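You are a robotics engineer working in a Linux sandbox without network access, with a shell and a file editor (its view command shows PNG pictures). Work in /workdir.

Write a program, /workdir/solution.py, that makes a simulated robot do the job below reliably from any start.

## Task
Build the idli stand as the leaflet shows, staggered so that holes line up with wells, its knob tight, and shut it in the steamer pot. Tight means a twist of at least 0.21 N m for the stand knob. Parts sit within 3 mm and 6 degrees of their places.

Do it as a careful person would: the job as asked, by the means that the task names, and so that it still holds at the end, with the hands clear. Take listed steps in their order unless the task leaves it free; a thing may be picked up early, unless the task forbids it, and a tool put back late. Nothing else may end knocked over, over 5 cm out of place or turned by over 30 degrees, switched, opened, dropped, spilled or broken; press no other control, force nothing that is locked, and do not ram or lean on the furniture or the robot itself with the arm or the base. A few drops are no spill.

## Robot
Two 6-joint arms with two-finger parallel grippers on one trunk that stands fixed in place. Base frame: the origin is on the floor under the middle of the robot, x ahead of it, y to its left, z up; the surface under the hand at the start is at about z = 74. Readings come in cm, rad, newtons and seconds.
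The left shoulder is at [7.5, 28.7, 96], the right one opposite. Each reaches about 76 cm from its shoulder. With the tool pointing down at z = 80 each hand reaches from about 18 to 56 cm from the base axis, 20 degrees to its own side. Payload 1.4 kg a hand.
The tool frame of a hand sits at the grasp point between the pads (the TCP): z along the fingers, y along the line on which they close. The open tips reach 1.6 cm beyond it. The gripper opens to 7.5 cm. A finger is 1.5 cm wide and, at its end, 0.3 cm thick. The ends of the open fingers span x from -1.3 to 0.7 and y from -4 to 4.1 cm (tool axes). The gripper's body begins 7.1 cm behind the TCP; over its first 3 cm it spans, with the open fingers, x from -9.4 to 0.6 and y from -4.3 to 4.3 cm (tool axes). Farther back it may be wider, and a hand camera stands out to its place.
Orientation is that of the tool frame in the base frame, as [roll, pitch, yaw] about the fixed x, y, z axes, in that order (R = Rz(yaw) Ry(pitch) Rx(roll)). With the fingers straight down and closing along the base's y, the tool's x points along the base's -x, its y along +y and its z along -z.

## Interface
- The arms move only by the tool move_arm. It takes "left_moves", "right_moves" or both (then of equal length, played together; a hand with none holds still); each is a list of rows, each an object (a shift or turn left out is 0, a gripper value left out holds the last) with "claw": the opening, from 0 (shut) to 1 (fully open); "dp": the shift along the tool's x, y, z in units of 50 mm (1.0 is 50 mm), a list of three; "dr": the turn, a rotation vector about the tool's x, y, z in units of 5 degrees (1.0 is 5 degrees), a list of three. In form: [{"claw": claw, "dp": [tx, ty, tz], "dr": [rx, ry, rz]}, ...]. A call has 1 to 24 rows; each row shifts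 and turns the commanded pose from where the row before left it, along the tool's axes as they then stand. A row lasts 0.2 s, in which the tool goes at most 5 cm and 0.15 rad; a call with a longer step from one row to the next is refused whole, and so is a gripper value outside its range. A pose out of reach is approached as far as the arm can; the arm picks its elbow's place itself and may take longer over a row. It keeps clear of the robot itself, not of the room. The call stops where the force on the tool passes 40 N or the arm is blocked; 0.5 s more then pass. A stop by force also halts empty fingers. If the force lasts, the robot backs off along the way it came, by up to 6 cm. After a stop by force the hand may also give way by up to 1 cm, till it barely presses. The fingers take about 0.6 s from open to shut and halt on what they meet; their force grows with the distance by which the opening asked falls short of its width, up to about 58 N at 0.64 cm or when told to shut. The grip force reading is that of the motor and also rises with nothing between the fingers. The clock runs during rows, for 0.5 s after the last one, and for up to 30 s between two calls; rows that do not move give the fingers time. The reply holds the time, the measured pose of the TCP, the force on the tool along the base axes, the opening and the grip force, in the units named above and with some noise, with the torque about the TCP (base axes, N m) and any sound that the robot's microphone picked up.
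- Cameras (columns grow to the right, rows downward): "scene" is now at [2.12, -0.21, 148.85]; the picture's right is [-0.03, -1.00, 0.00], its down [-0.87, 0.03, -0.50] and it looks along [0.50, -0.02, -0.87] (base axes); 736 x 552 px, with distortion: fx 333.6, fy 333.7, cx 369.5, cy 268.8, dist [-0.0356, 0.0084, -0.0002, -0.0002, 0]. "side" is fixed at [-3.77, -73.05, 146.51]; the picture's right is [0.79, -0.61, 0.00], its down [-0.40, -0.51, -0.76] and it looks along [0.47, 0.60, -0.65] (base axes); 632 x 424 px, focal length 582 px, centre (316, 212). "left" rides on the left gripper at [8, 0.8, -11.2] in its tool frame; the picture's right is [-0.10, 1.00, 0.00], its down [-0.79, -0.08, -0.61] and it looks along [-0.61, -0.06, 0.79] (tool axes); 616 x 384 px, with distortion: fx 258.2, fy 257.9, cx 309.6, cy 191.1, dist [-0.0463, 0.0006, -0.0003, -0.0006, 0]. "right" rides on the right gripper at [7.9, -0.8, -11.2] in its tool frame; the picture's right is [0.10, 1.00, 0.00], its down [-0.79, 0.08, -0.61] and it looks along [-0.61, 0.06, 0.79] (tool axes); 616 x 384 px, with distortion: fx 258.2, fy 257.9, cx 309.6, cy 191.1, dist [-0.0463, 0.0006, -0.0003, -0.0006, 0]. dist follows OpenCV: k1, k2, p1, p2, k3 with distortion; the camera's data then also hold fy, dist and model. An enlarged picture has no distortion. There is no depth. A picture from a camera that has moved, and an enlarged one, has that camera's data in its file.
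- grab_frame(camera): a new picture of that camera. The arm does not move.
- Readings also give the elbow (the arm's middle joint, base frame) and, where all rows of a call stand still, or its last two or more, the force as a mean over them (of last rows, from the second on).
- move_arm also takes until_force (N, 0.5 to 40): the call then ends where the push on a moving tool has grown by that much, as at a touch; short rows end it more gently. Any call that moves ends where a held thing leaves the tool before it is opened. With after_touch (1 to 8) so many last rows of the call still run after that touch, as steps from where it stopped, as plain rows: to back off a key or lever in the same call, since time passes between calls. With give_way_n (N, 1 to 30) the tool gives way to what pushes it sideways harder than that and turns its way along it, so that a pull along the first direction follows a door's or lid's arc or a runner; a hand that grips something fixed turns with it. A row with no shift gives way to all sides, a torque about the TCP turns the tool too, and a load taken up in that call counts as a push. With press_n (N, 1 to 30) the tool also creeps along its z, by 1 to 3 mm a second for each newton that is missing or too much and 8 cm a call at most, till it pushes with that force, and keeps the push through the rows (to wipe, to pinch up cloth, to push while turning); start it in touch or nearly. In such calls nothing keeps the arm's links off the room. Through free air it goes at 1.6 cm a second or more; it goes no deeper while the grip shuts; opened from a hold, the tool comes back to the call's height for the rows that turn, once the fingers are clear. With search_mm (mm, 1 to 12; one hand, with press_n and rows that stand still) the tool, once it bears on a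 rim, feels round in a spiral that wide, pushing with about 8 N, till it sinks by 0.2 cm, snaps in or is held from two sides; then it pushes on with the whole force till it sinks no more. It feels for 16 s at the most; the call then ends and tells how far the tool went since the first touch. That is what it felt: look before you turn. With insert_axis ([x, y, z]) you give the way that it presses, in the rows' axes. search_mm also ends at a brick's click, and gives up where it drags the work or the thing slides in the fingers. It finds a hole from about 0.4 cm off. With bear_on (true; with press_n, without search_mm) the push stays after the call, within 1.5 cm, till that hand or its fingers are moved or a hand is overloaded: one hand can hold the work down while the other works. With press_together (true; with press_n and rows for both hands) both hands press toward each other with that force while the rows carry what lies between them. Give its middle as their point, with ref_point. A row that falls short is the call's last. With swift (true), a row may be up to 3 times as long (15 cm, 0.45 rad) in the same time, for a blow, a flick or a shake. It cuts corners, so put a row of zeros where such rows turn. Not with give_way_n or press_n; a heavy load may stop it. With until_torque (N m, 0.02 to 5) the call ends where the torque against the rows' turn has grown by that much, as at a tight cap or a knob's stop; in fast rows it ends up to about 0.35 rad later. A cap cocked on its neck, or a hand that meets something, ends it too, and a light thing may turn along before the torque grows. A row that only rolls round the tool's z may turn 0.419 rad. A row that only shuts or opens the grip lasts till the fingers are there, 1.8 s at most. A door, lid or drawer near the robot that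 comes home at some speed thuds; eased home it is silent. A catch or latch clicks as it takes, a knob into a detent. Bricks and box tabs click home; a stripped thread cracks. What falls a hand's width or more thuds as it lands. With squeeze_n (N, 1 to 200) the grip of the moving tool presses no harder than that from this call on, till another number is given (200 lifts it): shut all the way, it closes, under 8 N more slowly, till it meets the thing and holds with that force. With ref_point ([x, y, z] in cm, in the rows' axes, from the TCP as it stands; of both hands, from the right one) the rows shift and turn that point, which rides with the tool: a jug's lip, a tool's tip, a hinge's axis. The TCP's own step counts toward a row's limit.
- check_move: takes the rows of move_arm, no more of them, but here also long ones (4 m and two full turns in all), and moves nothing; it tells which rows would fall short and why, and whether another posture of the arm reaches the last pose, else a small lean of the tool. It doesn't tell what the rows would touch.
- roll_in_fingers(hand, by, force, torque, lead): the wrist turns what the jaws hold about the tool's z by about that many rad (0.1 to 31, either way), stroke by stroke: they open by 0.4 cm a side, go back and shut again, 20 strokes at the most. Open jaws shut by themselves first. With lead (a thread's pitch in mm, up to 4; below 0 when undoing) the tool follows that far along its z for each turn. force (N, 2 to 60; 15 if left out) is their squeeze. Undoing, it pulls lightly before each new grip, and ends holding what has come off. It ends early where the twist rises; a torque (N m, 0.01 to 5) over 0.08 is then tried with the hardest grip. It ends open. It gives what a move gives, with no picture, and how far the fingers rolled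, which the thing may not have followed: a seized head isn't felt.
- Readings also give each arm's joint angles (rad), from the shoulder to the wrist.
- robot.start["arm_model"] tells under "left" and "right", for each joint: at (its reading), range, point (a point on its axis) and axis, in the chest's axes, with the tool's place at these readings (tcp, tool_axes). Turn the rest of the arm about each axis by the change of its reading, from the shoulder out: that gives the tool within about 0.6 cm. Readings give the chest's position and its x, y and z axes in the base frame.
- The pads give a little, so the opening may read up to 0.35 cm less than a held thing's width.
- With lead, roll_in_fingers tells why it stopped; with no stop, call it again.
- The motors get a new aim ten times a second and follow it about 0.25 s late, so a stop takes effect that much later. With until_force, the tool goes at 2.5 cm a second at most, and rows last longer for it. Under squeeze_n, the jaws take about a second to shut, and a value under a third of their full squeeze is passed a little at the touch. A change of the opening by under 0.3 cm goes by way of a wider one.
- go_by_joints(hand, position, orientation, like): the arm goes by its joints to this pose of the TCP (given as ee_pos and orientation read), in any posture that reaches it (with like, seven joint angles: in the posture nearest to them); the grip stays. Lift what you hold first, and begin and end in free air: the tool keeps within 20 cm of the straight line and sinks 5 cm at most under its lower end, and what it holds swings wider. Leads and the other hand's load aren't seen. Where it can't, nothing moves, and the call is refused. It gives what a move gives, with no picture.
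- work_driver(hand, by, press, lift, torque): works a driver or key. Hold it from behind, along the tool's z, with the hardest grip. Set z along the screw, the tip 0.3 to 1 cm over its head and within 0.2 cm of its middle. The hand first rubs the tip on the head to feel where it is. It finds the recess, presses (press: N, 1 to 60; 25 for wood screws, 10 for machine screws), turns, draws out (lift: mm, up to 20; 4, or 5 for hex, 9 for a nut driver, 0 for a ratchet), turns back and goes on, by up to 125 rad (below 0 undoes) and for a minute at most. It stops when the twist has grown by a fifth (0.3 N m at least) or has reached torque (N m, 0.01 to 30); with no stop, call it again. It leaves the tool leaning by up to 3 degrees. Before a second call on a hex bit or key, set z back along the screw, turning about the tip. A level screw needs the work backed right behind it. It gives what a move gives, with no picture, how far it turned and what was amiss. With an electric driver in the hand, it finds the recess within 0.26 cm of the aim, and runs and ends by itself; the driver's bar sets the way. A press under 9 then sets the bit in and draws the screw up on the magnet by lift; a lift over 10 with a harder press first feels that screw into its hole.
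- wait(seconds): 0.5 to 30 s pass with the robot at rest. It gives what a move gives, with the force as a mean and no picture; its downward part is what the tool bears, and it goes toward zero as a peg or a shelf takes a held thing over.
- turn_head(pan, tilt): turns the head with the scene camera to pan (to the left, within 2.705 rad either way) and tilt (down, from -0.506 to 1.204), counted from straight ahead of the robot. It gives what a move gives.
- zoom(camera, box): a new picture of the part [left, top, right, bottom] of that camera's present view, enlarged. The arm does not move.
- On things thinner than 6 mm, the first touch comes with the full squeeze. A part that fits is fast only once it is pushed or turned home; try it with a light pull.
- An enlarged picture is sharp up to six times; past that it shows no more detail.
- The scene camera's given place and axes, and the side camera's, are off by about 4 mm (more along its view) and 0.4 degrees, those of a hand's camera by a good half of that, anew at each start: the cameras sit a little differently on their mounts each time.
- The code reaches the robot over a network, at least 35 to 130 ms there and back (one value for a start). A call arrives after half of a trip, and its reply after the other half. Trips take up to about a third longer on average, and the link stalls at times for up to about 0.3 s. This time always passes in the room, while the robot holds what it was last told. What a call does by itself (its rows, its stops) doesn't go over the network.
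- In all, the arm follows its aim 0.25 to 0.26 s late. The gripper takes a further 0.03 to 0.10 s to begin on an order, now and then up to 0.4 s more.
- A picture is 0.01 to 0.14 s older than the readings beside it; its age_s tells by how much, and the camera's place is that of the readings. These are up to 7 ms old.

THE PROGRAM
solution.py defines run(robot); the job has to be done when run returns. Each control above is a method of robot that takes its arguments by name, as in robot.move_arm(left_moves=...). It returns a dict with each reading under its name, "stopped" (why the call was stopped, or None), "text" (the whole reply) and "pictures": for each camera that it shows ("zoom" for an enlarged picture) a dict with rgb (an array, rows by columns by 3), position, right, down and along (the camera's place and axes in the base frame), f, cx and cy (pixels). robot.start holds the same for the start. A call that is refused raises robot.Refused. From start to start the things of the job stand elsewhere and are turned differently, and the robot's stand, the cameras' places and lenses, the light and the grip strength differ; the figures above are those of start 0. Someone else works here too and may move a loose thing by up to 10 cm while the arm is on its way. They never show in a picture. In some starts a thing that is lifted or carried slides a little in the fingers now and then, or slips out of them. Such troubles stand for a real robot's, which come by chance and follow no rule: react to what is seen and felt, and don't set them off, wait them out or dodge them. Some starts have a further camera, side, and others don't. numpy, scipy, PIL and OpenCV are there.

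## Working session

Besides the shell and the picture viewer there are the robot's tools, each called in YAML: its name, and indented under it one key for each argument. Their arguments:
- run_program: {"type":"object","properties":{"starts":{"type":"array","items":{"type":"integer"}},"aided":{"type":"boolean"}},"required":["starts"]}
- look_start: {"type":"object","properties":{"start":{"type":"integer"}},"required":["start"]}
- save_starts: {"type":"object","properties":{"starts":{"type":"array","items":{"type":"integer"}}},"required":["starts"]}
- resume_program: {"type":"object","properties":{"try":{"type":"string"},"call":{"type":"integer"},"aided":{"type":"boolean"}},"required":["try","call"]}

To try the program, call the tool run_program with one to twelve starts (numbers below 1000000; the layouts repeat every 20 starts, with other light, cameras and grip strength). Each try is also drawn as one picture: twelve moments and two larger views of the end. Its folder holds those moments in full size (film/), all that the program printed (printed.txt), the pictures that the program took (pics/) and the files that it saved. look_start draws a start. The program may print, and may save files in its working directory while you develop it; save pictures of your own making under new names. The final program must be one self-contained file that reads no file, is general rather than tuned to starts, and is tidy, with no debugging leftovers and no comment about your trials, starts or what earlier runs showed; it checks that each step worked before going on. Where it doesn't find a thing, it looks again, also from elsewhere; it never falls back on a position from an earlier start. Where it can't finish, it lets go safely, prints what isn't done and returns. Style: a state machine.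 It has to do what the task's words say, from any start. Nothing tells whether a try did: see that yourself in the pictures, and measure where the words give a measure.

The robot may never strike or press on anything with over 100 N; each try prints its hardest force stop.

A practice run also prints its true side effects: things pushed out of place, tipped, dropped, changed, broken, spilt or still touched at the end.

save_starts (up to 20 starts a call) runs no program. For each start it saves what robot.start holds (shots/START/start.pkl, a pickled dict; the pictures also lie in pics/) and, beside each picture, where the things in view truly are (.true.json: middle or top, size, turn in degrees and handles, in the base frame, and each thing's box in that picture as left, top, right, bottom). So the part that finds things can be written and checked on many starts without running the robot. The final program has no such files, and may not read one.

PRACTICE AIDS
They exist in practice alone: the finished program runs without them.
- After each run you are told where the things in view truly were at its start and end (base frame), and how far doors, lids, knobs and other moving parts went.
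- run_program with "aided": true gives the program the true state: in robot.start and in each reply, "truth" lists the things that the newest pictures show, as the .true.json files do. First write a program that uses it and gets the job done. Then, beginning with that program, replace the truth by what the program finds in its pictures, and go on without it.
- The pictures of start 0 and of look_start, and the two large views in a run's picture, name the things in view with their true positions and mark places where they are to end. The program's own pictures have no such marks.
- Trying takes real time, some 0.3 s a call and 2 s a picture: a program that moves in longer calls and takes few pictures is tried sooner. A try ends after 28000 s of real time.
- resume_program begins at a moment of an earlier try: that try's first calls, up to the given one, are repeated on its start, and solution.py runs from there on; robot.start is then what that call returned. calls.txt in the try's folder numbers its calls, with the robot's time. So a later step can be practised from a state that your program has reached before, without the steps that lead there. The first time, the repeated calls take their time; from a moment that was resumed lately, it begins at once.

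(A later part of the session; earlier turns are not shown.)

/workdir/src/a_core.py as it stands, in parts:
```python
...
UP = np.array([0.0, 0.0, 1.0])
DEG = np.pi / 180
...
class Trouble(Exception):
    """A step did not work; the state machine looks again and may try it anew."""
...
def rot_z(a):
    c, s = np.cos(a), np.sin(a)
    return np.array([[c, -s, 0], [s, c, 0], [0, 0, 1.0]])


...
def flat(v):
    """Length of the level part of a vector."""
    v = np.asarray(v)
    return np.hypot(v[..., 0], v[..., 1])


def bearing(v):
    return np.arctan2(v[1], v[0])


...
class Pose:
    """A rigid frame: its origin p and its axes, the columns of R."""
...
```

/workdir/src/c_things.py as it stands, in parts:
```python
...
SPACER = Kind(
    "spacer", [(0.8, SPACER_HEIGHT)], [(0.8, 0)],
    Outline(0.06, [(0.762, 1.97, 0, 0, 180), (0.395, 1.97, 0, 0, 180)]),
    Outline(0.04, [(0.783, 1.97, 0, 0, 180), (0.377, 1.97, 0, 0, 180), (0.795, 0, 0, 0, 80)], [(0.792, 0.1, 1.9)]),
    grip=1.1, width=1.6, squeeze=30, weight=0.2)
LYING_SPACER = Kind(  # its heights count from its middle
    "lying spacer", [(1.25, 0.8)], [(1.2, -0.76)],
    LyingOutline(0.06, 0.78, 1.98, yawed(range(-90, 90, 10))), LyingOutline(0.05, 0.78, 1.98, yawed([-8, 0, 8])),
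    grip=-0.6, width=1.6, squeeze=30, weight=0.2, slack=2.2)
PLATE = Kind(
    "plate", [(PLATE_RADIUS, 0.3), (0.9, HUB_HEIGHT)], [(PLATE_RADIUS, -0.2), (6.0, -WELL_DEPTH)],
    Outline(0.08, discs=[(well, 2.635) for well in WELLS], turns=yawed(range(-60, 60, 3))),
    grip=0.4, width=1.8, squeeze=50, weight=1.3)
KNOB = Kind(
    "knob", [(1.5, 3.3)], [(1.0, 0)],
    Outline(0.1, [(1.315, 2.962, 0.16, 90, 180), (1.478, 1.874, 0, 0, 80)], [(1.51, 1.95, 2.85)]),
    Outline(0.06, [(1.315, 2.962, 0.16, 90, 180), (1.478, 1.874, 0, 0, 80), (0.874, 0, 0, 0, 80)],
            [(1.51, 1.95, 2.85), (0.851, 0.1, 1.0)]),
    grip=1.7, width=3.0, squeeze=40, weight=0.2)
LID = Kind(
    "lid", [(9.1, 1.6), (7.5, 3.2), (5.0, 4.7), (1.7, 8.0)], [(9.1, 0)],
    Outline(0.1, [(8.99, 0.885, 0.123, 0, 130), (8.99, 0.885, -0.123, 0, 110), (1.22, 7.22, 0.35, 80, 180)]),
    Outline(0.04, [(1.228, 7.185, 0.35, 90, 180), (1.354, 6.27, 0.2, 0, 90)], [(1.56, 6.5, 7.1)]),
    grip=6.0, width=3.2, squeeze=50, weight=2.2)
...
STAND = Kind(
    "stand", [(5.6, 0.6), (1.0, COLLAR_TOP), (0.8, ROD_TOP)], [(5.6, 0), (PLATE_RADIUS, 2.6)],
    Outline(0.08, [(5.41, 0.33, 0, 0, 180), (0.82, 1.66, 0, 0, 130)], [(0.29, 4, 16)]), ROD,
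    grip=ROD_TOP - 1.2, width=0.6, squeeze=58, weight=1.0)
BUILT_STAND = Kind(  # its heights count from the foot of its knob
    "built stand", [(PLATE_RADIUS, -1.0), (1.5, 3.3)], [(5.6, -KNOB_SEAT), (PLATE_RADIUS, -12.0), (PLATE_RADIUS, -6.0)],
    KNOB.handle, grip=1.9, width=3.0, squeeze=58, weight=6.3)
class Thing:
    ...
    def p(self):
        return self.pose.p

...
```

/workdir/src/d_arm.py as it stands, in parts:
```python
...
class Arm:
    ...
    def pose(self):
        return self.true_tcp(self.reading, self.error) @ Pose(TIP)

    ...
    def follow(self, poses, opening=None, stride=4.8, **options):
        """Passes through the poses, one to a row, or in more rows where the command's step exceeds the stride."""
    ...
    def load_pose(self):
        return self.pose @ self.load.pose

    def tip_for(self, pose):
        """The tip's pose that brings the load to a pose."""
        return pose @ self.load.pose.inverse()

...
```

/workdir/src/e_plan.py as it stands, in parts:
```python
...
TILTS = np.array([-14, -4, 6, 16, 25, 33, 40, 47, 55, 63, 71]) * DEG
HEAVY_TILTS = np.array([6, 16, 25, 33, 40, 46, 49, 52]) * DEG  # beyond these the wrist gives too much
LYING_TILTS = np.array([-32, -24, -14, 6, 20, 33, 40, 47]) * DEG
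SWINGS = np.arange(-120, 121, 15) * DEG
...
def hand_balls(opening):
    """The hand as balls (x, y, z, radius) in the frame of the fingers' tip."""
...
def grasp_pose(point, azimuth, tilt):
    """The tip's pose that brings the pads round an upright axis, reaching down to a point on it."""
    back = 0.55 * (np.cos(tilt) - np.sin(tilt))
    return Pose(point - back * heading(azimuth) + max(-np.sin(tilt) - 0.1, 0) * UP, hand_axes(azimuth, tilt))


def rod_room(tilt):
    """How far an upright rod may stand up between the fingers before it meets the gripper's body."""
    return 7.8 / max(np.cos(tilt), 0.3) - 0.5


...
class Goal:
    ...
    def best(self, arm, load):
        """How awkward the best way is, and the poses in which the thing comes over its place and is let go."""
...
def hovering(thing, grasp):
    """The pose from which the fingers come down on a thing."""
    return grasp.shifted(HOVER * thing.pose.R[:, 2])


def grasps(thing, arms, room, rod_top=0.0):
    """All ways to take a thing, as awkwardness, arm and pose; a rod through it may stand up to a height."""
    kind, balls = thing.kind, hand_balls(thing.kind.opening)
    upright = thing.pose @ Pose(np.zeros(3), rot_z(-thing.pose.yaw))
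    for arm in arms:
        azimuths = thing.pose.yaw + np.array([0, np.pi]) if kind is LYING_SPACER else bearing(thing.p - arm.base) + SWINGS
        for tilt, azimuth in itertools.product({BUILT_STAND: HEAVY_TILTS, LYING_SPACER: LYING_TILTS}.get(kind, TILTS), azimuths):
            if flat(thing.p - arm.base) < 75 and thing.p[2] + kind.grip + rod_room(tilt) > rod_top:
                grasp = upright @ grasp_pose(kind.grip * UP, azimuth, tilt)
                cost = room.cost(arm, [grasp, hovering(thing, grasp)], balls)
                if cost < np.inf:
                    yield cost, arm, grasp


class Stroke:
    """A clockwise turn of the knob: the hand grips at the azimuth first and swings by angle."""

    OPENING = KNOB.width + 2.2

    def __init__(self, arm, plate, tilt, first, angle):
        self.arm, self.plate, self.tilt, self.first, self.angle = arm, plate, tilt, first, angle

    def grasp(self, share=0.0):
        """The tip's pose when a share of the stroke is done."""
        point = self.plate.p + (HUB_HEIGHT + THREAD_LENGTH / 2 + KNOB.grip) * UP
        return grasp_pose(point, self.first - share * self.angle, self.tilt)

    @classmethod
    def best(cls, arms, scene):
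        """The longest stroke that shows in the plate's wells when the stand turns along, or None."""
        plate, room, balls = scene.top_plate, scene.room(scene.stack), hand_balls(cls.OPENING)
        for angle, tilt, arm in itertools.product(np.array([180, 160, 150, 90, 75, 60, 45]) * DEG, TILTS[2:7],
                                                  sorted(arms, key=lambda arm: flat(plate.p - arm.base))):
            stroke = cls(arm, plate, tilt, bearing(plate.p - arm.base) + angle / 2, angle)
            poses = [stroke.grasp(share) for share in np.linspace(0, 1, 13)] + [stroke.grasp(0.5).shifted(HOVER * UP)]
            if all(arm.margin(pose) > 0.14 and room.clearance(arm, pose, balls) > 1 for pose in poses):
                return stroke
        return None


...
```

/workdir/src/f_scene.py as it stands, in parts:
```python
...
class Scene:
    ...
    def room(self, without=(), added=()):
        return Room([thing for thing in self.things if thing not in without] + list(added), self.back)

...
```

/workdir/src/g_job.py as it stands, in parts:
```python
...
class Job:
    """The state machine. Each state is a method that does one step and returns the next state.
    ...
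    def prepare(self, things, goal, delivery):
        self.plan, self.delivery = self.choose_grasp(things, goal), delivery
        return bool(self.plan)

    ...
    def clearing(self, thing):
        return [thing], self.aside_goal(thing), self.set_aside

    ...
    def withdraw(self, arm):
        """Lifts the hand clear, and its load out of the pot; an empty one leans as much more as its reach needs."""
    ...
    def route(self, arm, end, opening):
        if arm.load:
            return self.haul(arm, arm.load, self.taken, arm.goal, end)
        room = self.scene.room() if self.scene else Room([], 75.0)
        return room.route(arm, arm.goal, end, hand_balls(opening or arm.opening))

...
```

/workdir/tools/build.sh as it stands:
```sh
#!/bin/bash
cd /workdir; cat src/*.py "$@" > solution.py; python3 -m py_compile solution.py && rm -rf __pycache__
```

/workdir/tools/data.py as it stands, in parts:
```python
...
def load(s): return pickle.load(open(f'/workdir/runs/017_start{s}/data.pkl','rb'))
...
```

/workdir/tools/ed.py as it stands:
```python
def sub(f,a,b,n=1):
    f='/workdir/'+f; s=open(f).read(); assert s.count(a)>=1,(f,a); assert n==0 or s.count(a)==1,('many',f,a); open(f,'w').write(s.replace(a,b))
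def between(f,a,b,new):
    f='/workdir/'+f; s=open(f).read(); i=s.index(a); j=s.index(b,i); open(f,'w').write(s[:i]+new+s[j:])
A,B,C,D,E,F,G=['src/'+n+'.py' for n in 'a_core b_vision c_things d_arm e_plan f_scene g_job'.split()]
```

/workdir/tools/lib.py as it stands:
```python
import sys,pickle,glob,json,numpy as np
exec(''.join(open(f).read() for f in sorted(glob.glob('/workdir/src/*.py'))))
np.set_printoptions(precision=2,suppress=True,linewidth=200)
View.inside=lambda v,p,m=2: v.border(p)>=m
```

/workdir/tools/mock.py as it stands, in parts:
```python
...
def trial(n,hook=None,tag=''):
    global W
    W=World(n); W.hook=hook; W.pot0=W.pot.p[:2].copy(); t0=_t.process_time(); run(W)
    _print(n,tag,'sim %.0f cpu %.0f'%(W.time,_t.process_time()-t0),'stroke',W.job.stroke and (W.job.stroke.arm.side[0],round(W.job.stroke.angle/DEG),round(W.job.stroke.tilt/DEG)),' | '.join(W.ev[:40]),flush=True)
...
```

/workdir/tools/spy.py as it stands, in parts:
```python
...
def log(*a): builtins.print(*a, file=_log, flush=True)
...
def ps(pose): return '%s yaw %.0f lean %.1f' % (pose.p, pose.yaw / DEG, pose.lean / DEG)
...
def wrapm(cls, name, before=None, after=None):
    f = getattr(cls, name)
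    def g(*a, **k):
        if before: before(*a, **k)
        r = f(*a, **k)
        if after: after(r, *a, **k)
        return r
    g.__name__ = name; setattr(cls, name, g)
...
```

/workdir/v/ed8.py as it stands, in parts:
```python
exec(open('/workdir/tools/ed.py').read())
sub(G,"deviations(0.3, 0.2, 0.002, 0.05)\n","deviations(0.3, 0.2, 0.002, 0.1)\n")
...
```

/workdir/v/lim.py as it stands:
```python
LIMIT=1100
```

```bash
cd /workdir && sed -n 655,775p runs/022_start63/log.txt | cut -c1-210
```

```text
    bear 6.3 730 [ 62.11 -23.47  91.1 ] lag [-0.13 -0.12 -0.31  0.05  0.57 -0.11] F [ 4.8  1.  -7.1] T [ 0.03 -0.07  0.03]
== put_in_pot call 730 t 889 real 2447 cpu 67
    slide 731 [ 62.04 -23.1   91.36] lag [-0.07  0.    0.22  0.03  0.11 -0.04] F [-0.7 -0.1 -7.4] T [ 0.   -0.1   0.09]
    settle 735 [ 62.09 -23.05  91.78] lag [-0.12 -0.05 -0.19  0.05  0.17 -0.05] F [ 2.6  0.  -6.3] T [ 0.01  0.02 -0.01] trim [-0.07  0.01  0.06]
      fit PLATE.outline pic 736 moved [-0.    0.3   0.14] lean 0.4 yaw -35 share 0.72
      fit PLATE.outline pic 736 moved [-0.06  0.32  0.2 ] lean 0.5 yaw -35 share 0.73
    track True [ 61.96 -22.9   90.07] yaw -35 lean 0.4 ERR [-0.24 -0.2   0.17] tilt 0
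    slide 737 [ 61.98 -23.19  91.53] lag [-0.04 -0.23 -0.08 -0.11  0.1  -0.21] F [ 4.6  0.7 -5.6] T [ 0.    0.08 -0.07]
    settle 741 [ 62.03 -23.44  91.61] lag [-0.09  0.02 -0.16 -0.05  0.17  0.05] F [ 0.  -0.6 -9.1] T [-0.09 -0.09  0.01] trim [-0.07 -0.07  0.06]
      fit PLATE.outline pic 742 moved [-0.02  0.18 -0.05] lean 0.2 yaw -34 share 0.75
      fit PLATE.outline pic 742 moved [-0.01  0.18 -0.05] lean 0.2 yaw -34 share 0.76
    track True [ 61.9  -23.09  89.85] yaw -34 lean 0.2 ERR [-0.3  -0.19  0.15] tilt 0
    slide 743 [ 62.02 -23.58  91.56] lag [-0.06 -0.02 -0.06 -0.08  0.25 -0.13] F [ 1.1  0.6 -5.3] T [-0.03 -0.01 -0.02]
    settle 744 [ 61.97 -23.65  91.5 ] lag [-0.01  0.05 -0.01  0.26  0.05  0.23] F [ 0.6 -0.3 -6.8] T [-0.03 -0.07  0.01] trim [-0.1  -0.08  0.03]
      fit PLATE.outline pic 745 moved [-0.    0.    0.07] lean 0.2 yaw -35 share 0.68
      fit PLATE.outline pic 745 moved [0.   0.   0.06] lean 0.2 yaw -35 share 0.68
    track True [ 61.84 -23.31  89.81] yaw -35 lean 0.2 ERR [-0.26 -0.21  0.21] tilt 0
    slide 746 [ 62.02 -23.67  91.49] lag [-0.06  0.07 -0.06  0.08  0.21  0.13] F [ 2.7  0.7 -5.2] T [ 0.    0.09 -0.05]
    settle 747 [ 61.94 -23.58  91.41] lag [ 0.03 -0.03  0.02 -0.07  0.08 -0.11] F [ 1.2  0.5 -7.1] T [-0.03  0.   -0.02] trim [-0.13 -0.05 -0.  ]
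      fit PLATE.outline pic 748 moved [0.01 0.02 0.03] lean 0.1 yaw -35 share 0.72
      fit PLATE.outline pic 748 moved [-0.02  0.03  0.06] lean 0.1 yaw -35 share 0.73
    track True [ 61.81 -23.2   89.75] yaw -35 lean 0.1 ERR [-0.29 -0.2   0.25] tilt 0
  ! 749 move_arm stopped in row 2 (right hand): the arm was blocked; the commanded pose is now the measured one ['stopped in row 2 (right hand): the arm was blocked; the commanded pose is now the measured one']
== recover call 749 t 906 real 2518 cpu 68 the right arm was stopped: stopped in row 2 (right hand): the arm was blocked; the commanded pose is now the measured one
== look call 749 t 906 real 2518 cpu 68
    slide 750 [ 61.73 -23.55 108.85] lag [-0.04 -0.03 -0.47 -0.05  0.91  0.05] F [-11.8  -1.9 -13.8] T [ 0.02 -0.1   0.03]
    state at call 751
    scene tiers 0 top_spacer False covered False plates 0 spacers 0 knob False
== put_in_pot call 765 t 915 real 2583 cpu 70
    settle 767 [ 61.97 -23.72 108.05] lag [ 0.02  0.1   0.14  0.21 -0.51 -0.06] F [-4.4 -0.8 -8.3] T [ 0.03 -0.01  0.  ] trim [-0.03 -0.08 -0.6 ]
      fit NEAR_RIM[POT] pic 768 moved [-0.03  0.03  0.  ] lean 0.2 yaw 0 share 0.96
      fit PLATE.outline pic 768 moved [-0.15  0.09  0.03] lean 0.5 yaw -34 share 0.82
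      fit PLATE.outline pic 768 moved [-0.14  0.09  0.02] lean 0.5 yaw -34 share 0.82
    track True [ 61.67 -23.27 106.42] yaw -34 lean 0.5 ERR [-0.33 -0.17  0.22] tilt 0
    slide 769 [ 62.2  -23.57 108.29] lag [-0.05 -0.14 -0.26  0.04  0.38 -0.2 ] F [11.3  1.8  0. ] T [0.06 0.17 0.04]
    settle 770 [ 62.18 -23.8  108.06] lag [-0.03  0.09 -0.03  0.05 -0.08  0.04] F [ -9.    0.3 -11.1] T [ 0.05 -0.09  0.03] trim [-0.05 -0.15 -0.73]
      fit NEAR_RIM[POT] pic 771 moved [-0.03  0.03  0.  ] lean 0.3 yaw 0 share 0.96
      fit PLATE.outline pic 771 moved [-0.    0.07  0.03] lean 0.0 yaw -34 share 0.82
      fit PLATE.outline pic 771 moved [-0.02  0.08  0.04] lean 0.1 yaw -34 share 0.82
    track True [ 61.88 -23.27 106.45] yaw -34 lean 0.0 ERR [-0.32 -0.17  0.25] tilt 0
    slide 772 [ 62.22 -23.77 102.5 ] lag [-0.07 -0.    0.34  0.02 -0.45 -0.12] F [ 6.6  0.2 -3.8] T [-0.03  0.09  0.  ]
    settle 772 [ 62.22 -23.77 102.5 ] lag [-0.07 -0.    0.34  0.02 -0.45 -0.12] F [ 6.6  0.2 -3.8] T [-0.03  0.09  0.  ] trim [-0.05 -0.15 -0.73]
    slide 773 [ 62.34 -23.86  96.76] lag [-0.19  0.09  0.08  0.25 -0.37  0.32] F [ 2.1  0.4 -4. ] T [-0.02  0.13  0.04]
    settle 775 [ 62.15 -23.76  96.68] lag [-0.   -0.01  0.16  0.16 -0.32 -0.17] F [ 2.4  1.4 -6. ] T [ 0.03 -0.01 -0.04] trim [-0.4  -0.07 -0.55]
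    slide 776 [ 62.04 -23.8   91.35] lag [ 0.11  0.03 -0.    0.02 -0.21 -0.19] F [-0.2  0.3 -3.4] T [-0.03  0.14  0.01]
    settle 777 [ 62.18 -23.75  91.51] lag [-0.03 -0.02 -0.16  0.01  0.3  -0.14] F [-0.4  0.3 -5.2] T [-0.04  0.06  0.  ] trim [-0.35 -0.06 -0.55]
      fit PLATE.outline pic 778 moved [ 0.14 -0.21 -0.02] lean 0.2 yaw -35 share 0.72
      fit PLATE.outline pic 778 moved [ 0.15 -0.21 -0.03] lean 0.3 yaw -35 share 0.73
    track True [ 62.04 -23.43  89.88] yaw -35 lean 0.2 ERR [-0.26 -0.23  0.28] tilt 0
    slide 779 [ 62.04 -23.55  91.34] lag [-0.03 -0.02  0.03  0.14 -0.03  0.07] F [-2.6 -1.1 -6.1] T [-0.03 -0.02  0.04]
    settle 779 [ 62.04 -23.55  91.34] lag [-0.03 -0.02  0.03  0.14 -0.03  0.07] F [-2.6 -1.1 -6.1] T [-0.03 -0.02  0.04] trim [-0.35 -0.06 -0.55]
      fit PLATE.outline pic 780 moved [-0.03 -0.16 -0.  ] lean 0.2 yaw -35 share 0.72
      fit PLATE.outline pic 780 moved [-0.03 -0.16 -0.01] lean 0.2 yaw -35 share 0.72
    track True [ 61.86 -23.39  89.7 ] yaw -35 lean 0.2 ERR [-0.34 -0.19  0.3 ] tilt 0
    slide 781 [ 62.   -23.39  91.31] lag [ 0.04 -0.02  0.06  0.1  -0.07 -0.14] F [-0.1 -0.6 -5.6] T [0.01 0.03 0.  ]
    settle 783 [ 62.   -23.41  91.31] lag [ 0.04  0.    0.06  0.11 -0.07 -0.03] F [-0.8 -0.5 -7. ] T [ 0.01 -0.02 -0.01] trim [-0.31 -0.04 -0.49]
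      fit PLATE.outline pic 784 moved [ 0.07  0.01 -0.02] lean 0.1 yaw -34 share 0.72
      fit PLATE.outline pic 784 moved [ 0.07  0.01 -0.03] lean 0.1 yaw -34 share 0.72
    track True [ 61.89 -23.24  89.65] yaw -34 lean 0.1 ERR [-0.31 -0.24  0.25] tilt 0
    slide 785 [ 62.05 -23.48  91.2 ] lag [-0.01  0.07 -0.33  0.05  0.21  0.04] F [ 0.8 -0.8 -4.5] T [-0.04  0.04 -0.03]
    bear 0.0 786 [ 61.86 -23.44  90.72] lag [ 0.18  0.03  0.15  0.13 -0.3  -0.03] F [0.4 0.3 0.6] T [-0.12  0.25  0.02]
    release 787 opening 4.50 [ 61.93 -23.45  90.85] lag [ 0.1   0.04  0.02  0.15 -0.18  0.02] F [-2.6 -0.1 -0.3] T [-0.09 -0.03 -0.01]
    slide 788 [ 61.84 -23.45  94.64] lag [ 0.2   0.04  0.23  0.08 -0.71 -0.06] F [-0.1 -0.7 -2.4] T [ 0.02 -0.11 -0.01]
== look call 788 t 947 real 2694 cpu 71
    state at call 790
    scene tiers 4 top_spacer False covered False plates 0 spacers 0 knob False
       stand [ 62.03 -23.26  74.4 ] yaw 0 lean 0.0
       plate [ 61.84 -23.19  88.1 ] yaw -34 lean 0.1
       knob [ 62.03 -23.24  89.19] yaw 0 lean 0.0
== pick call 799 t 952 real 2717 cpu 73
    built stand [ 62.03 -23.26  89.2 ] right [56.57  6.86 91.1   0.   55.  ] -> put_in_pot
    settle 800 [ 62.19 -22.98  94.22] lag [-0.02 -0.26 -0.12 -0.06  0.04  0.14] F [0.8 0.4 1.4] T [-0.01  0.05  0.02] trim [0. 0. 0.]
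      fit KNOB.handle pic 801 moved [-0.15 -0.26 -0.33] lean 0.1 yaw -34 share 0.79
    sight built stand [ 61.89 -23.52  88.87] off [-0.15 -0.26 -0.33] ERR [-0.21 -0.52 -0.33] tilt 0
    slide 802 [ 62.02 -23.6   91.81] lag [-0.    0.1  -0.03  0.16 -0.12 -0.24] F [0.6 1.2 1.5] T [-0.01  0.07 -0.02]
    slide 803 [ 62.02 -23.38  90.82] lag [ 0.   -0.12 -0.05  0.18  0.01 -0.01] F [ 6.7 -0.1 -0.3] T [-0.01  0.13  0.06]
    settle 803 [ 62.02 -23.38  90.82] lag [ 0.   -0.12 -0.05  0.18  0.01 -0.01] F [ 6.7 -0.1 -0.3] T [-0.01  0.13  0.06] trim [ 0.02 -0.06 -0.06]
    grip 804 opening 2.83 [ 62.   -23.39  90.71] lag [ 0.02 -0.11  0.06  0.23  0.07 -0.03] F [1.7 0.7 1.7] T [-0.03  0.19  0.03]
    bear 6.3 805 [ 62.14 -23.6   91.04] lag [-0.12  0.09 -0.27  0.05  0.56  0.07] F [-6.6 -0.5 -7.3] T [-0.05 -0.04 -0.02]
== put_in_pot call 805 t 966 real 2744 cpu 73
    slide 806 [ 62.   -23.32  91.33] lag [-0.05  0.19  0.25 -0.13  0.15 -0.09] F [-1.2 -1.4 -8.8] T [ 0.01 -0.04  0.03]
    settle 810 [ 61.85 -23.2   91.45] lag [ 0.1   0.07  0.13 -0.01 -0.18  0.11] F [ 0.3  0.9 -6.4] T [-0.05 -0.02 -0.01] trim [-0.13 -0.    0.07]
      fit PLATE.outline pic 811 moved [-0.15  0.42  0.14] lean 0.5 yaw -35 share 0.72
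      fit PLATE.outline pic 811 moved [-0.26  0.45  0.25] lean 0.7 yaw -35 share 0.72
    track True [ 61.58 -22.9   89.75] yaw -35 lean 0.5 ERR [-0.22 -0.2   0.15] tilt 1
    slide 812 [ 62.01 -23.51  91.54] lag [ 0.08 -0.05 -0.1   0.01 -0.21  0.13] F [-5.4  0.2 -6. ] T [ 0.01  0.04 -0.01]
    settle 816 [ 62.04 -23.64  91.38] lag [ 0.05  0.08  0.06 -0.16 -0.11  0.18] F [ 0.4  0.3 -4.3] T [ 0.02 -0.01 -0.01] trim [-0.16 -0.12 -0.28]
      fit PLATE.outline pic 817 moved [-0.04  0.1   0.05] lean 0.1 yaw -35 share 0.70
      fit PLATE.outline pic 817 moved [-0.03  0.1   0.05] lean 0.1 yaw -35 share 0.69
    track True [ 61.75 -23.23  89.73] yaw -35 lean 0.1 ERR [-0.25 -0.23  0.23] tilt 0
    slide 818 [ 62.05 -23.67  91.35] lag [ 0.07  0.01  0.04 -0.05  0.01  0.13] F [-4.3  0.2 -8.9] T [ 0.02 -0.04  0.01]
    settle 822 [ 62.07 -23.72  91.29] lag [ 0.05  0.06  0.1   0.01 -0.1   0.11] F [ 1.4  0.1 -6.4] T [0.02 0.   0.01] trim [-0.21 -0.18 -0.42]
      fit PLATE.outline pic 823 moved [-0.08  0.02  0.06] lean 0.3 yaw -35 share 0.71
      fit PLATE.outline pic 823 moved [-0.08  0.02  0.06] lean 0.3 yaw -35 share 0.69
    track True [ 61.7  -23.29  89.7 ] yaw -35 lean 0.3 ERR [-0.4  -0.19  0.3 ] tilt 0
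    slide 824 [ 62.23 -23.66  91.34] lag [-0.03 -0.02 -0.01  0.11  0.21 -0.21] F [-0.8  0.  -5.2] T [ 0.01  0.1  -0.03]
    settle 824 [ 62.23 -23.66  91.34] lag [-0.03 -0.02 -0.01  0.11  0.21 -0.21] F [-0.8  0.  -5.2] T [ 0.01  0.1  -0.03] trim [-0.21 -0.18 -0.42]
      fit PLATE.outline pic 825 moved [ 0.06 -0.05  0.  ] lean 0.2 yaw -34 share 0.71
      fit PLATE.outline pic 825 moved [ 0.1  -0.07 -0.04] lean 0.3 yaw -34 share 0.72
    track True [ 61.93 -23.29  89.74] yaw -34 lean 0.2 ERR [-0.27 -0.19  0.24] tilt 0
    slide 826 [ 62.17 -23.64  91.32] lag [-0.03  0.01  0.01 -0.02  0.16 -0.01] F [ 3.5  0.4 -4.8] T [-0.01  0.02  0.  ]
    settle 826 [ 62.17 -23.64  91.32] lag [-0.03  0.01  0.01 -0.02  0.16 -0.01] F [ 3.5  0.4 -4.8] T [-0.01  0.02  0.  ] trim [-0.21 -0.18 -0.42]
    slide 827 [ 62.13 -23.63  91.05] lag [ 0.01  0.   -0.22  0.04  0.17 -0.03] F [ 2.1  0.6 -4.1] T [-0.06  0.19 -0.01]
    bear 0.0 828 [ 62.04 -23.74  90.68] lag [ 0.1   0.11  0.15  0.13 -0.17  0.01] F [1.  0.5 3.4] T [-0.13  0.29 -0.06]
    release 829 opening 4.53 [ 62.01 -23.6   90.73] lag [ 0.13 -0.02  0.1   0.13 -0.17 -0.1 ] F [ 0.1 -1.   0.5] T [-0.02  0.    0.01]
    slide 830 [ 61.81 -23.72  94.43] lag [ 0.33  0.09  0.39 -0.07 -0.76  0.16] F [-7.3 -0.1 -2. ] T [ 0.07 -0.1  -0.08]
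== look call 830 t 990 real 2828 cpu 74
    state at call 831
    scene tiers 4 top_spacer False covered False plates 0 spacers 0 knob False
       plate [ 61.92 -23.26  88.07] yaw -34 lean 0.1
== pick call 840 t 995 real 2849 cpu 76
    lid [ 50.02 -43.53  74.2 ] right [ 46.08 -17.09  80.2    0.01  46.99] -> cover
    settle 841 [ 50.08 -43.34  83.23] lag [-0.04 -0.2  -0.03 -0.01  0.16  0.07] F [ 0.8 -0.4  1.5] T [0.   0.09 0.01] trim [0. 0. 0.]
      fit LID.handle pic 842 moved [-0.03 -0.33 -0.38] lean 0.2 yaw 0 share 0.66
    sight lid [ 49.98 -43.86  73.82] off [-0.03 -0.33 -0.38] ERR [-0.22 -0.56  0.12] tilt 0
    slide 843 [ 49.98 -44.01  80.76] lag [ 0.05  0.14  0.06 -0.07 -0.07 -0.08] F [0.5 0.  3.4] T [0.04 0.13 0.03]
    slide 844 [ 50.01 -43.86  79.82] lag [ 0.02 -0.01 -0.    0.07  0.02  0.24] F [-0.3 -0.5  1.3] T [0.05 0.1  0.09]
    settle 844 [ 50.01 -43.86  79.82] lag [ 0.02 -0.01 -0.    0.07  0.02  0.24] F [-0.3 -0.5  1.3] T [0.05 0.1  0.09] trim [ 0.02 -0.04  0.01]
    grip 845 opening 3.05 [ 49.99 -43.85  79.75] lag [ 0.03 -0.02  0.07  0.03 -0.09  0.12] F [-0.3  0.5  1.2] T [0.09 0.08 0.01]
    bear 2.2 846 [ 50.12 -43.84  79.91] lag [-0.09 -0.03 -0.09  0.16  0.23 -0.12] F [-2.7  0.6 -5.1] T [-0.01 -0.1   0.06]
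== cover call 846 t 1007 real 2867 cpu 76
```

```bash
cd /workdir && cat > v/ed9.py <<'EOF'
exec(open('/workdir/tools/ed.py').read())
sub(E,'HEAVY_TILTS = np.array([6, 16, 25, 33, 40, 46, 49, 52]) * DEG  # beyond these the wrist gives too much\n','HEAVY_TILTS = np.array([6, 16, 25, 33, 40, 46, 49, 52, 53.5, 55, 58]) * DEG\n')
between(E,'def grasps(','class Stroke:','''def grasps(thing, arms, room, rod_top=0.0):
    """All ways to take a thing, as awkwardness, arm and pose; a rod through it may stand up to a height."""
    kind, balls = thing.kind, hand_balls(thing.kind.opening)
    upright = thing.pose @ Pose(np.zeros(3), rot_z(-thing.pose.yaw))
    for arm, tilt in itertools.product(arms, {BUILT_STAND: HEAVY_TILTS, LYING_SPACER: LYING_TILTS}.get(kind, TILTS)):
        if flat(thing.p - arm.base) > 75 or thing.p[2] + kind.grip + rod_room(tilt) < rod_top:
            continue
        strain = 5 * max(kind.weight * np.sin(tilt) - 4.8, 0)  # more bends the wrist as far as if it were blocked
        lengthwise = thing.pose.yaw + np.array([0, np.pi])
        for azimuth in lengthwise if kind is LYING_SPACER else bearing(thing.p - arm.base) + SWINGS:
            grasp = upright @ grasp_pose(kind.grip * UP, azimuth, tilt)
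            cost = room.cost(arm, [grasp, hovering(thing, grasp)], balls)
            if cost < np.inf:
                yield cost + 3 * strain, arm, grasp


''')
sub(E,'strain = 5 * max','strain = 15 * max'); sub(E,'cost + 3 * strain','cost + strain')
EOF
python3 v/ed9.py && tools/build.sh && cat > v/m3.py <<'EOF'
exec(open('/workdir/tools/mock.py').read().split("if __name__")[0])
for a in sys.argv[1:]:
    LY=float(a)*DEG; trial(13,tag=a)
EOF
(timeout 560 python3 tools/mock.py 3 1 8 11 15 17 18 > v/m1.out 2>&1 & timeout 560 python3 v/m3.py 0 -20 -45 -70 90 70 20 > v/m2.out 2>&1; wait; cut -c1-520 v/m1.out; cut -c1-260 v/m2.out)
```

```text
3  sim 762 cpu 8 stroke ('l', 180, 16) lspace t47 drop2.8 | lplate t47 drop1.5 | lspace t47 drop0.1 | lplate t40 drop0.1 | rspace t33 drop0.1 | lplate t33 drop0.1 | rlid t6 drop-0.1 ASIDE[ 50. -39.] | rspace t40 drop0.1 | lplate t33 drop0.1 | lknob t47 drop0.7 | lstand t25 drop-0.0 ASIDE[41.  3.] | rstand t53 drop-0.0 | rlid t55 drop-0.0 | >The stand is built, its knob is tight and it is shut in the pot.
1  sim 709 cpu 10 stroke ('r', 180, 6) rspace t47 drop2.8 | rplate t47 drop1.5 | rspace t47 drop0.1 | rplate t47 drop0.1 | rspace t16 drop0.1 | lplate t40 drop0.1 | rspace t25 drop0.1 | rplate t40 drop0.1 | lknob t47 drop0.7 | rstand t40 drop-0.0 | rlid t25 drop-0.0 | >The stand is built, its knob is tight and it is shut in the pot.
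8  sim 718 cpu 8 stroke ('r', 180, 6) rspace t47 drop2.8 | lplate t47 drop1.5 | lspace t40 drop0.7 | lplate t40 drop0.1 | rspace t33 drop0.1 | rplate t16 drop0.1 | lspace t47 drop0.1 | lplate t33 drop0.1 | lknob t47 drop0.7 | rstand t33 drop-0.0 | rlid t25 drop-0.0 | >The stand is built, its knob is tight and it is shut in the pot.
11  sim 714 cpu 11 stroke ('r', 160, 16) rspace t47 drop2.8 | rplate t47 drop1.5 | rspace t47 drop0.1 | rplate t40 drop0.1 | rspace t16 drop0.1 | lplate t40 drop0.1 | rspace t33 drop0.1 | rplate t40 drop0.1 | rknob t33 drop0.7 | rstand t40 drop-0.0 | rlid t33 drop-0.0 | >The stand is built, its knob is tight and it is shut in the pot.
15  sim 718 cpu 9 stroke ('r', 180, 6) rspace t47 drop2.8 | lplate t47 drop1.5 | rspace t33 drop1.6 | lplate t40 drop0.1 | rspace t40 drop0.1 | rplate t25 drop0.1 | lspace t47 drop0.1 | lplate t33 drop0.1 | lknob t47 drop0.7 | rstand t40 drop-0.0 | rlid t33 drop-0.0 | >The stand is built, its knob is tight and it is shut in the pot.
17  sim 699 cpu 7 stroke ('r', 160, 16) rspace t47 drop2.8 | rplate t47 drop1.5 | rspace t47 drop0.1 | lplate t40 drop0.1 | rspace t25 drop0.1 | lplate t40 drop0.1 | rspace t16 drop0.1 | lplate t40 drop0.1 | rknob t16 drop0.7 | rstand t40 drop-0.0 | rlid t40 drop-0.0 | >The stand is built, its knob is tight and it is shut in the pot.
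18  sim 712 cpu 8 stroke ('r', 160, 16) rspace t47 drop2.8 | rplate t47 drop1.5 | rspace t47 drop0.1 | lplate t47 drop0.1 | rspace t16 drop0.1 | rplate t40 drop0.1 | lspace t47 drop0.1 | rplate t47 drop0.1 | rknob t16 drop0.7 | rstand t40 drop-0.0 | rlid t40 drop-0.0 | >The stand is built, its knob is tight and it is shut in the pot.
13 0 sim 777 cpu 12 stroke ('r', 160, 25) rlid t6 drop-0.1 ASIDE[ 49. -55.] | STOOD | rspace t-38 drop1.0 ASIDE[ 33. -39.] | rspace t47 drop2.8 | rplate t47 drop1.5 | rspace t47 drop0.1 | lplate t40 drop0.1 | rspace t25 drop0.1 | lplate t40 drop0.1 | rspace t4
13 -20 sim 776 cpu 11 stroke ('r', 160, 25) rlid t6 drop-0.1 ASIDE[ 49. -55.] | STOOD | rspace t-38 drop1.0 ASIDE[ 33. -39.] | rspace t47 drop2.8 | rplate t47 drop1.5 | rspace t47 drop0.1 | lplate t40 drop0.1 | rspace t25 drop0.1 | lplate t40 drop0.1 | rspace 
13 -45 sim 775 cpu 14 stroke ('r', 160, 25) rlid t6 drop-0.1 ASIDE[ 49. -55.] | STOOD | rspace t-38 drop1.0 ASIDE[ 33. -39.] | rspace t47 drop2.8 | rplate t47 drop1.5 | rspace t47 drop0.1 | lplate t40 drop0.1 | rspace t25 drop0.1 | lplate t40 drop0.1 | rspace 
13 -70 sim 775 cpu 10 stroke ('r', 160, 25) rlid t6 drop-0.1 ASIDE[ 49. -55.] | STOOD | rspace t-38 drop1.0 ASIDE[ 33. -39.] | rspace t47 drop2.8 | rplate t47 drop1.5 | rspace t47 drop0.1 | lplate t40 drop0.1 | rspace t25 drop0.1 | lplate t40 drop0.1 | rspace 
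13 90 sim 776 cpu 10 stroke ('r', 160, 25) rlid t6 drop-0.1 ASIDE[ 49. -55.] | STOOD | rspace t-37 drop1.1 ASIDE[ 33. -39.] | rspace t47 drop2.8 | rplate t47 drop1.5 | rspace t47 drop0.1 | lplate t40 drop0.1 | rspace t25 drop0.1 | lplate t40 drop0.1 | rspace t
13 70 sim 777 cpu 10 stroke ('r', 160, 25) rlid t6 drop-0.1 ASIDE[ 49. -55.] | STOOD | rspace t46 drop1.1 ASIDE[ 33. -39.] | rspace t47 drop2.8 | rplate t47 drop1.5 | rspace t47 drop0.1 | lplate t40 drop0.1 | rspace t25 drop0.1 | lplate t40 drop0.1 | rspace t4
13 20 sim 778 cpu 9 stroke ('r', 160, 25) rlid t6 drop-0.1 ASIDE[ 49. -55.] | STOOD | rspace t-38 drop1.0 ASIDE[ 33. -39.] | rspace t47 drop2.8 | rplate t47 drop1.5 | rspace t47 drop0.1 | lplate t40 drop0.1 | rspace t25 drop0.1 | lplate t40 drop0.1 | rspace t4
```

```bash
cd /workdir && cat > v/exp_inject.py <<'EOF'

# practice experiment: let a part go on its way now and then, and make way with the stand once
LEFT = [2]; RNG = []
def rng(job):
    if not RNG: RNG.append(np.random.default_rng(int(abs(job.arms[0].error[3]) * 1e7)))
    return RNG[0]
_carry = Job.carry
def carry(self, arm, goal):
    kind = arm.load.kind
    if self.delivery != self.set_aside and LEFT[0] and rng(self).random() < {PLATE: .22, SPACER: .06, KNOB: .15, LID: .6}.get(kind, 0):
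        over = goal.best(arm, arm.load)[1]
        self.withdraw(arm)
        path = over and self.route(arm, arm.tip_for(over), None)
        if path:
            LEFT[0] -= 1
            k = max(min(int(rng(self).uniform(0.0, 1.2) * len(path)), len(path)), 2)
            arm.follow(path[:k - 1])
            log('    DROP', kind.name, 'row', k, 'of', len(path), arm.load_pose.p)
            arm.load, arm.weight = None, 0.0
            arm.follow([path[k - 1]] * 4, kind.opening)
            raise Trouble('dropped on purpose')
    return _carry(self, arm, goal)
Job.carry = carry
_decide = Job.decide; MOVED = []
def decide(self):
    sc = self.scene
    if not self.carrier and not MOVED and sc.stand and sc.top_spacer and rng(self).random() < 0.1:
        MOVED.append(1); log('    CLEAR STAND tiers', sc.tiers)
        if self.prepare(*self.clearing(sc.stand)): return self.pick
    return _decide(self)
Job.decide = decide
EOF
cat >> tools/spy.py <<'EOF'
wrapm(Scene, 'find_fallen', after=lambda r, sc: log('    fallen?', [(t.kind.name, ps(t.pose)) for t in sc.plates + [sc.lid] if t and t.pose.lean > 5 * DEG]) if any(t and t.pose.lean > 5 * DEG for t in sc.plates + [sc.lid]) else None)
EOF
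cp -r src v/src_024
tools/build.sh v/lim.py tools/spy.py v/exp_inject.py
```

```text
(no output)
```

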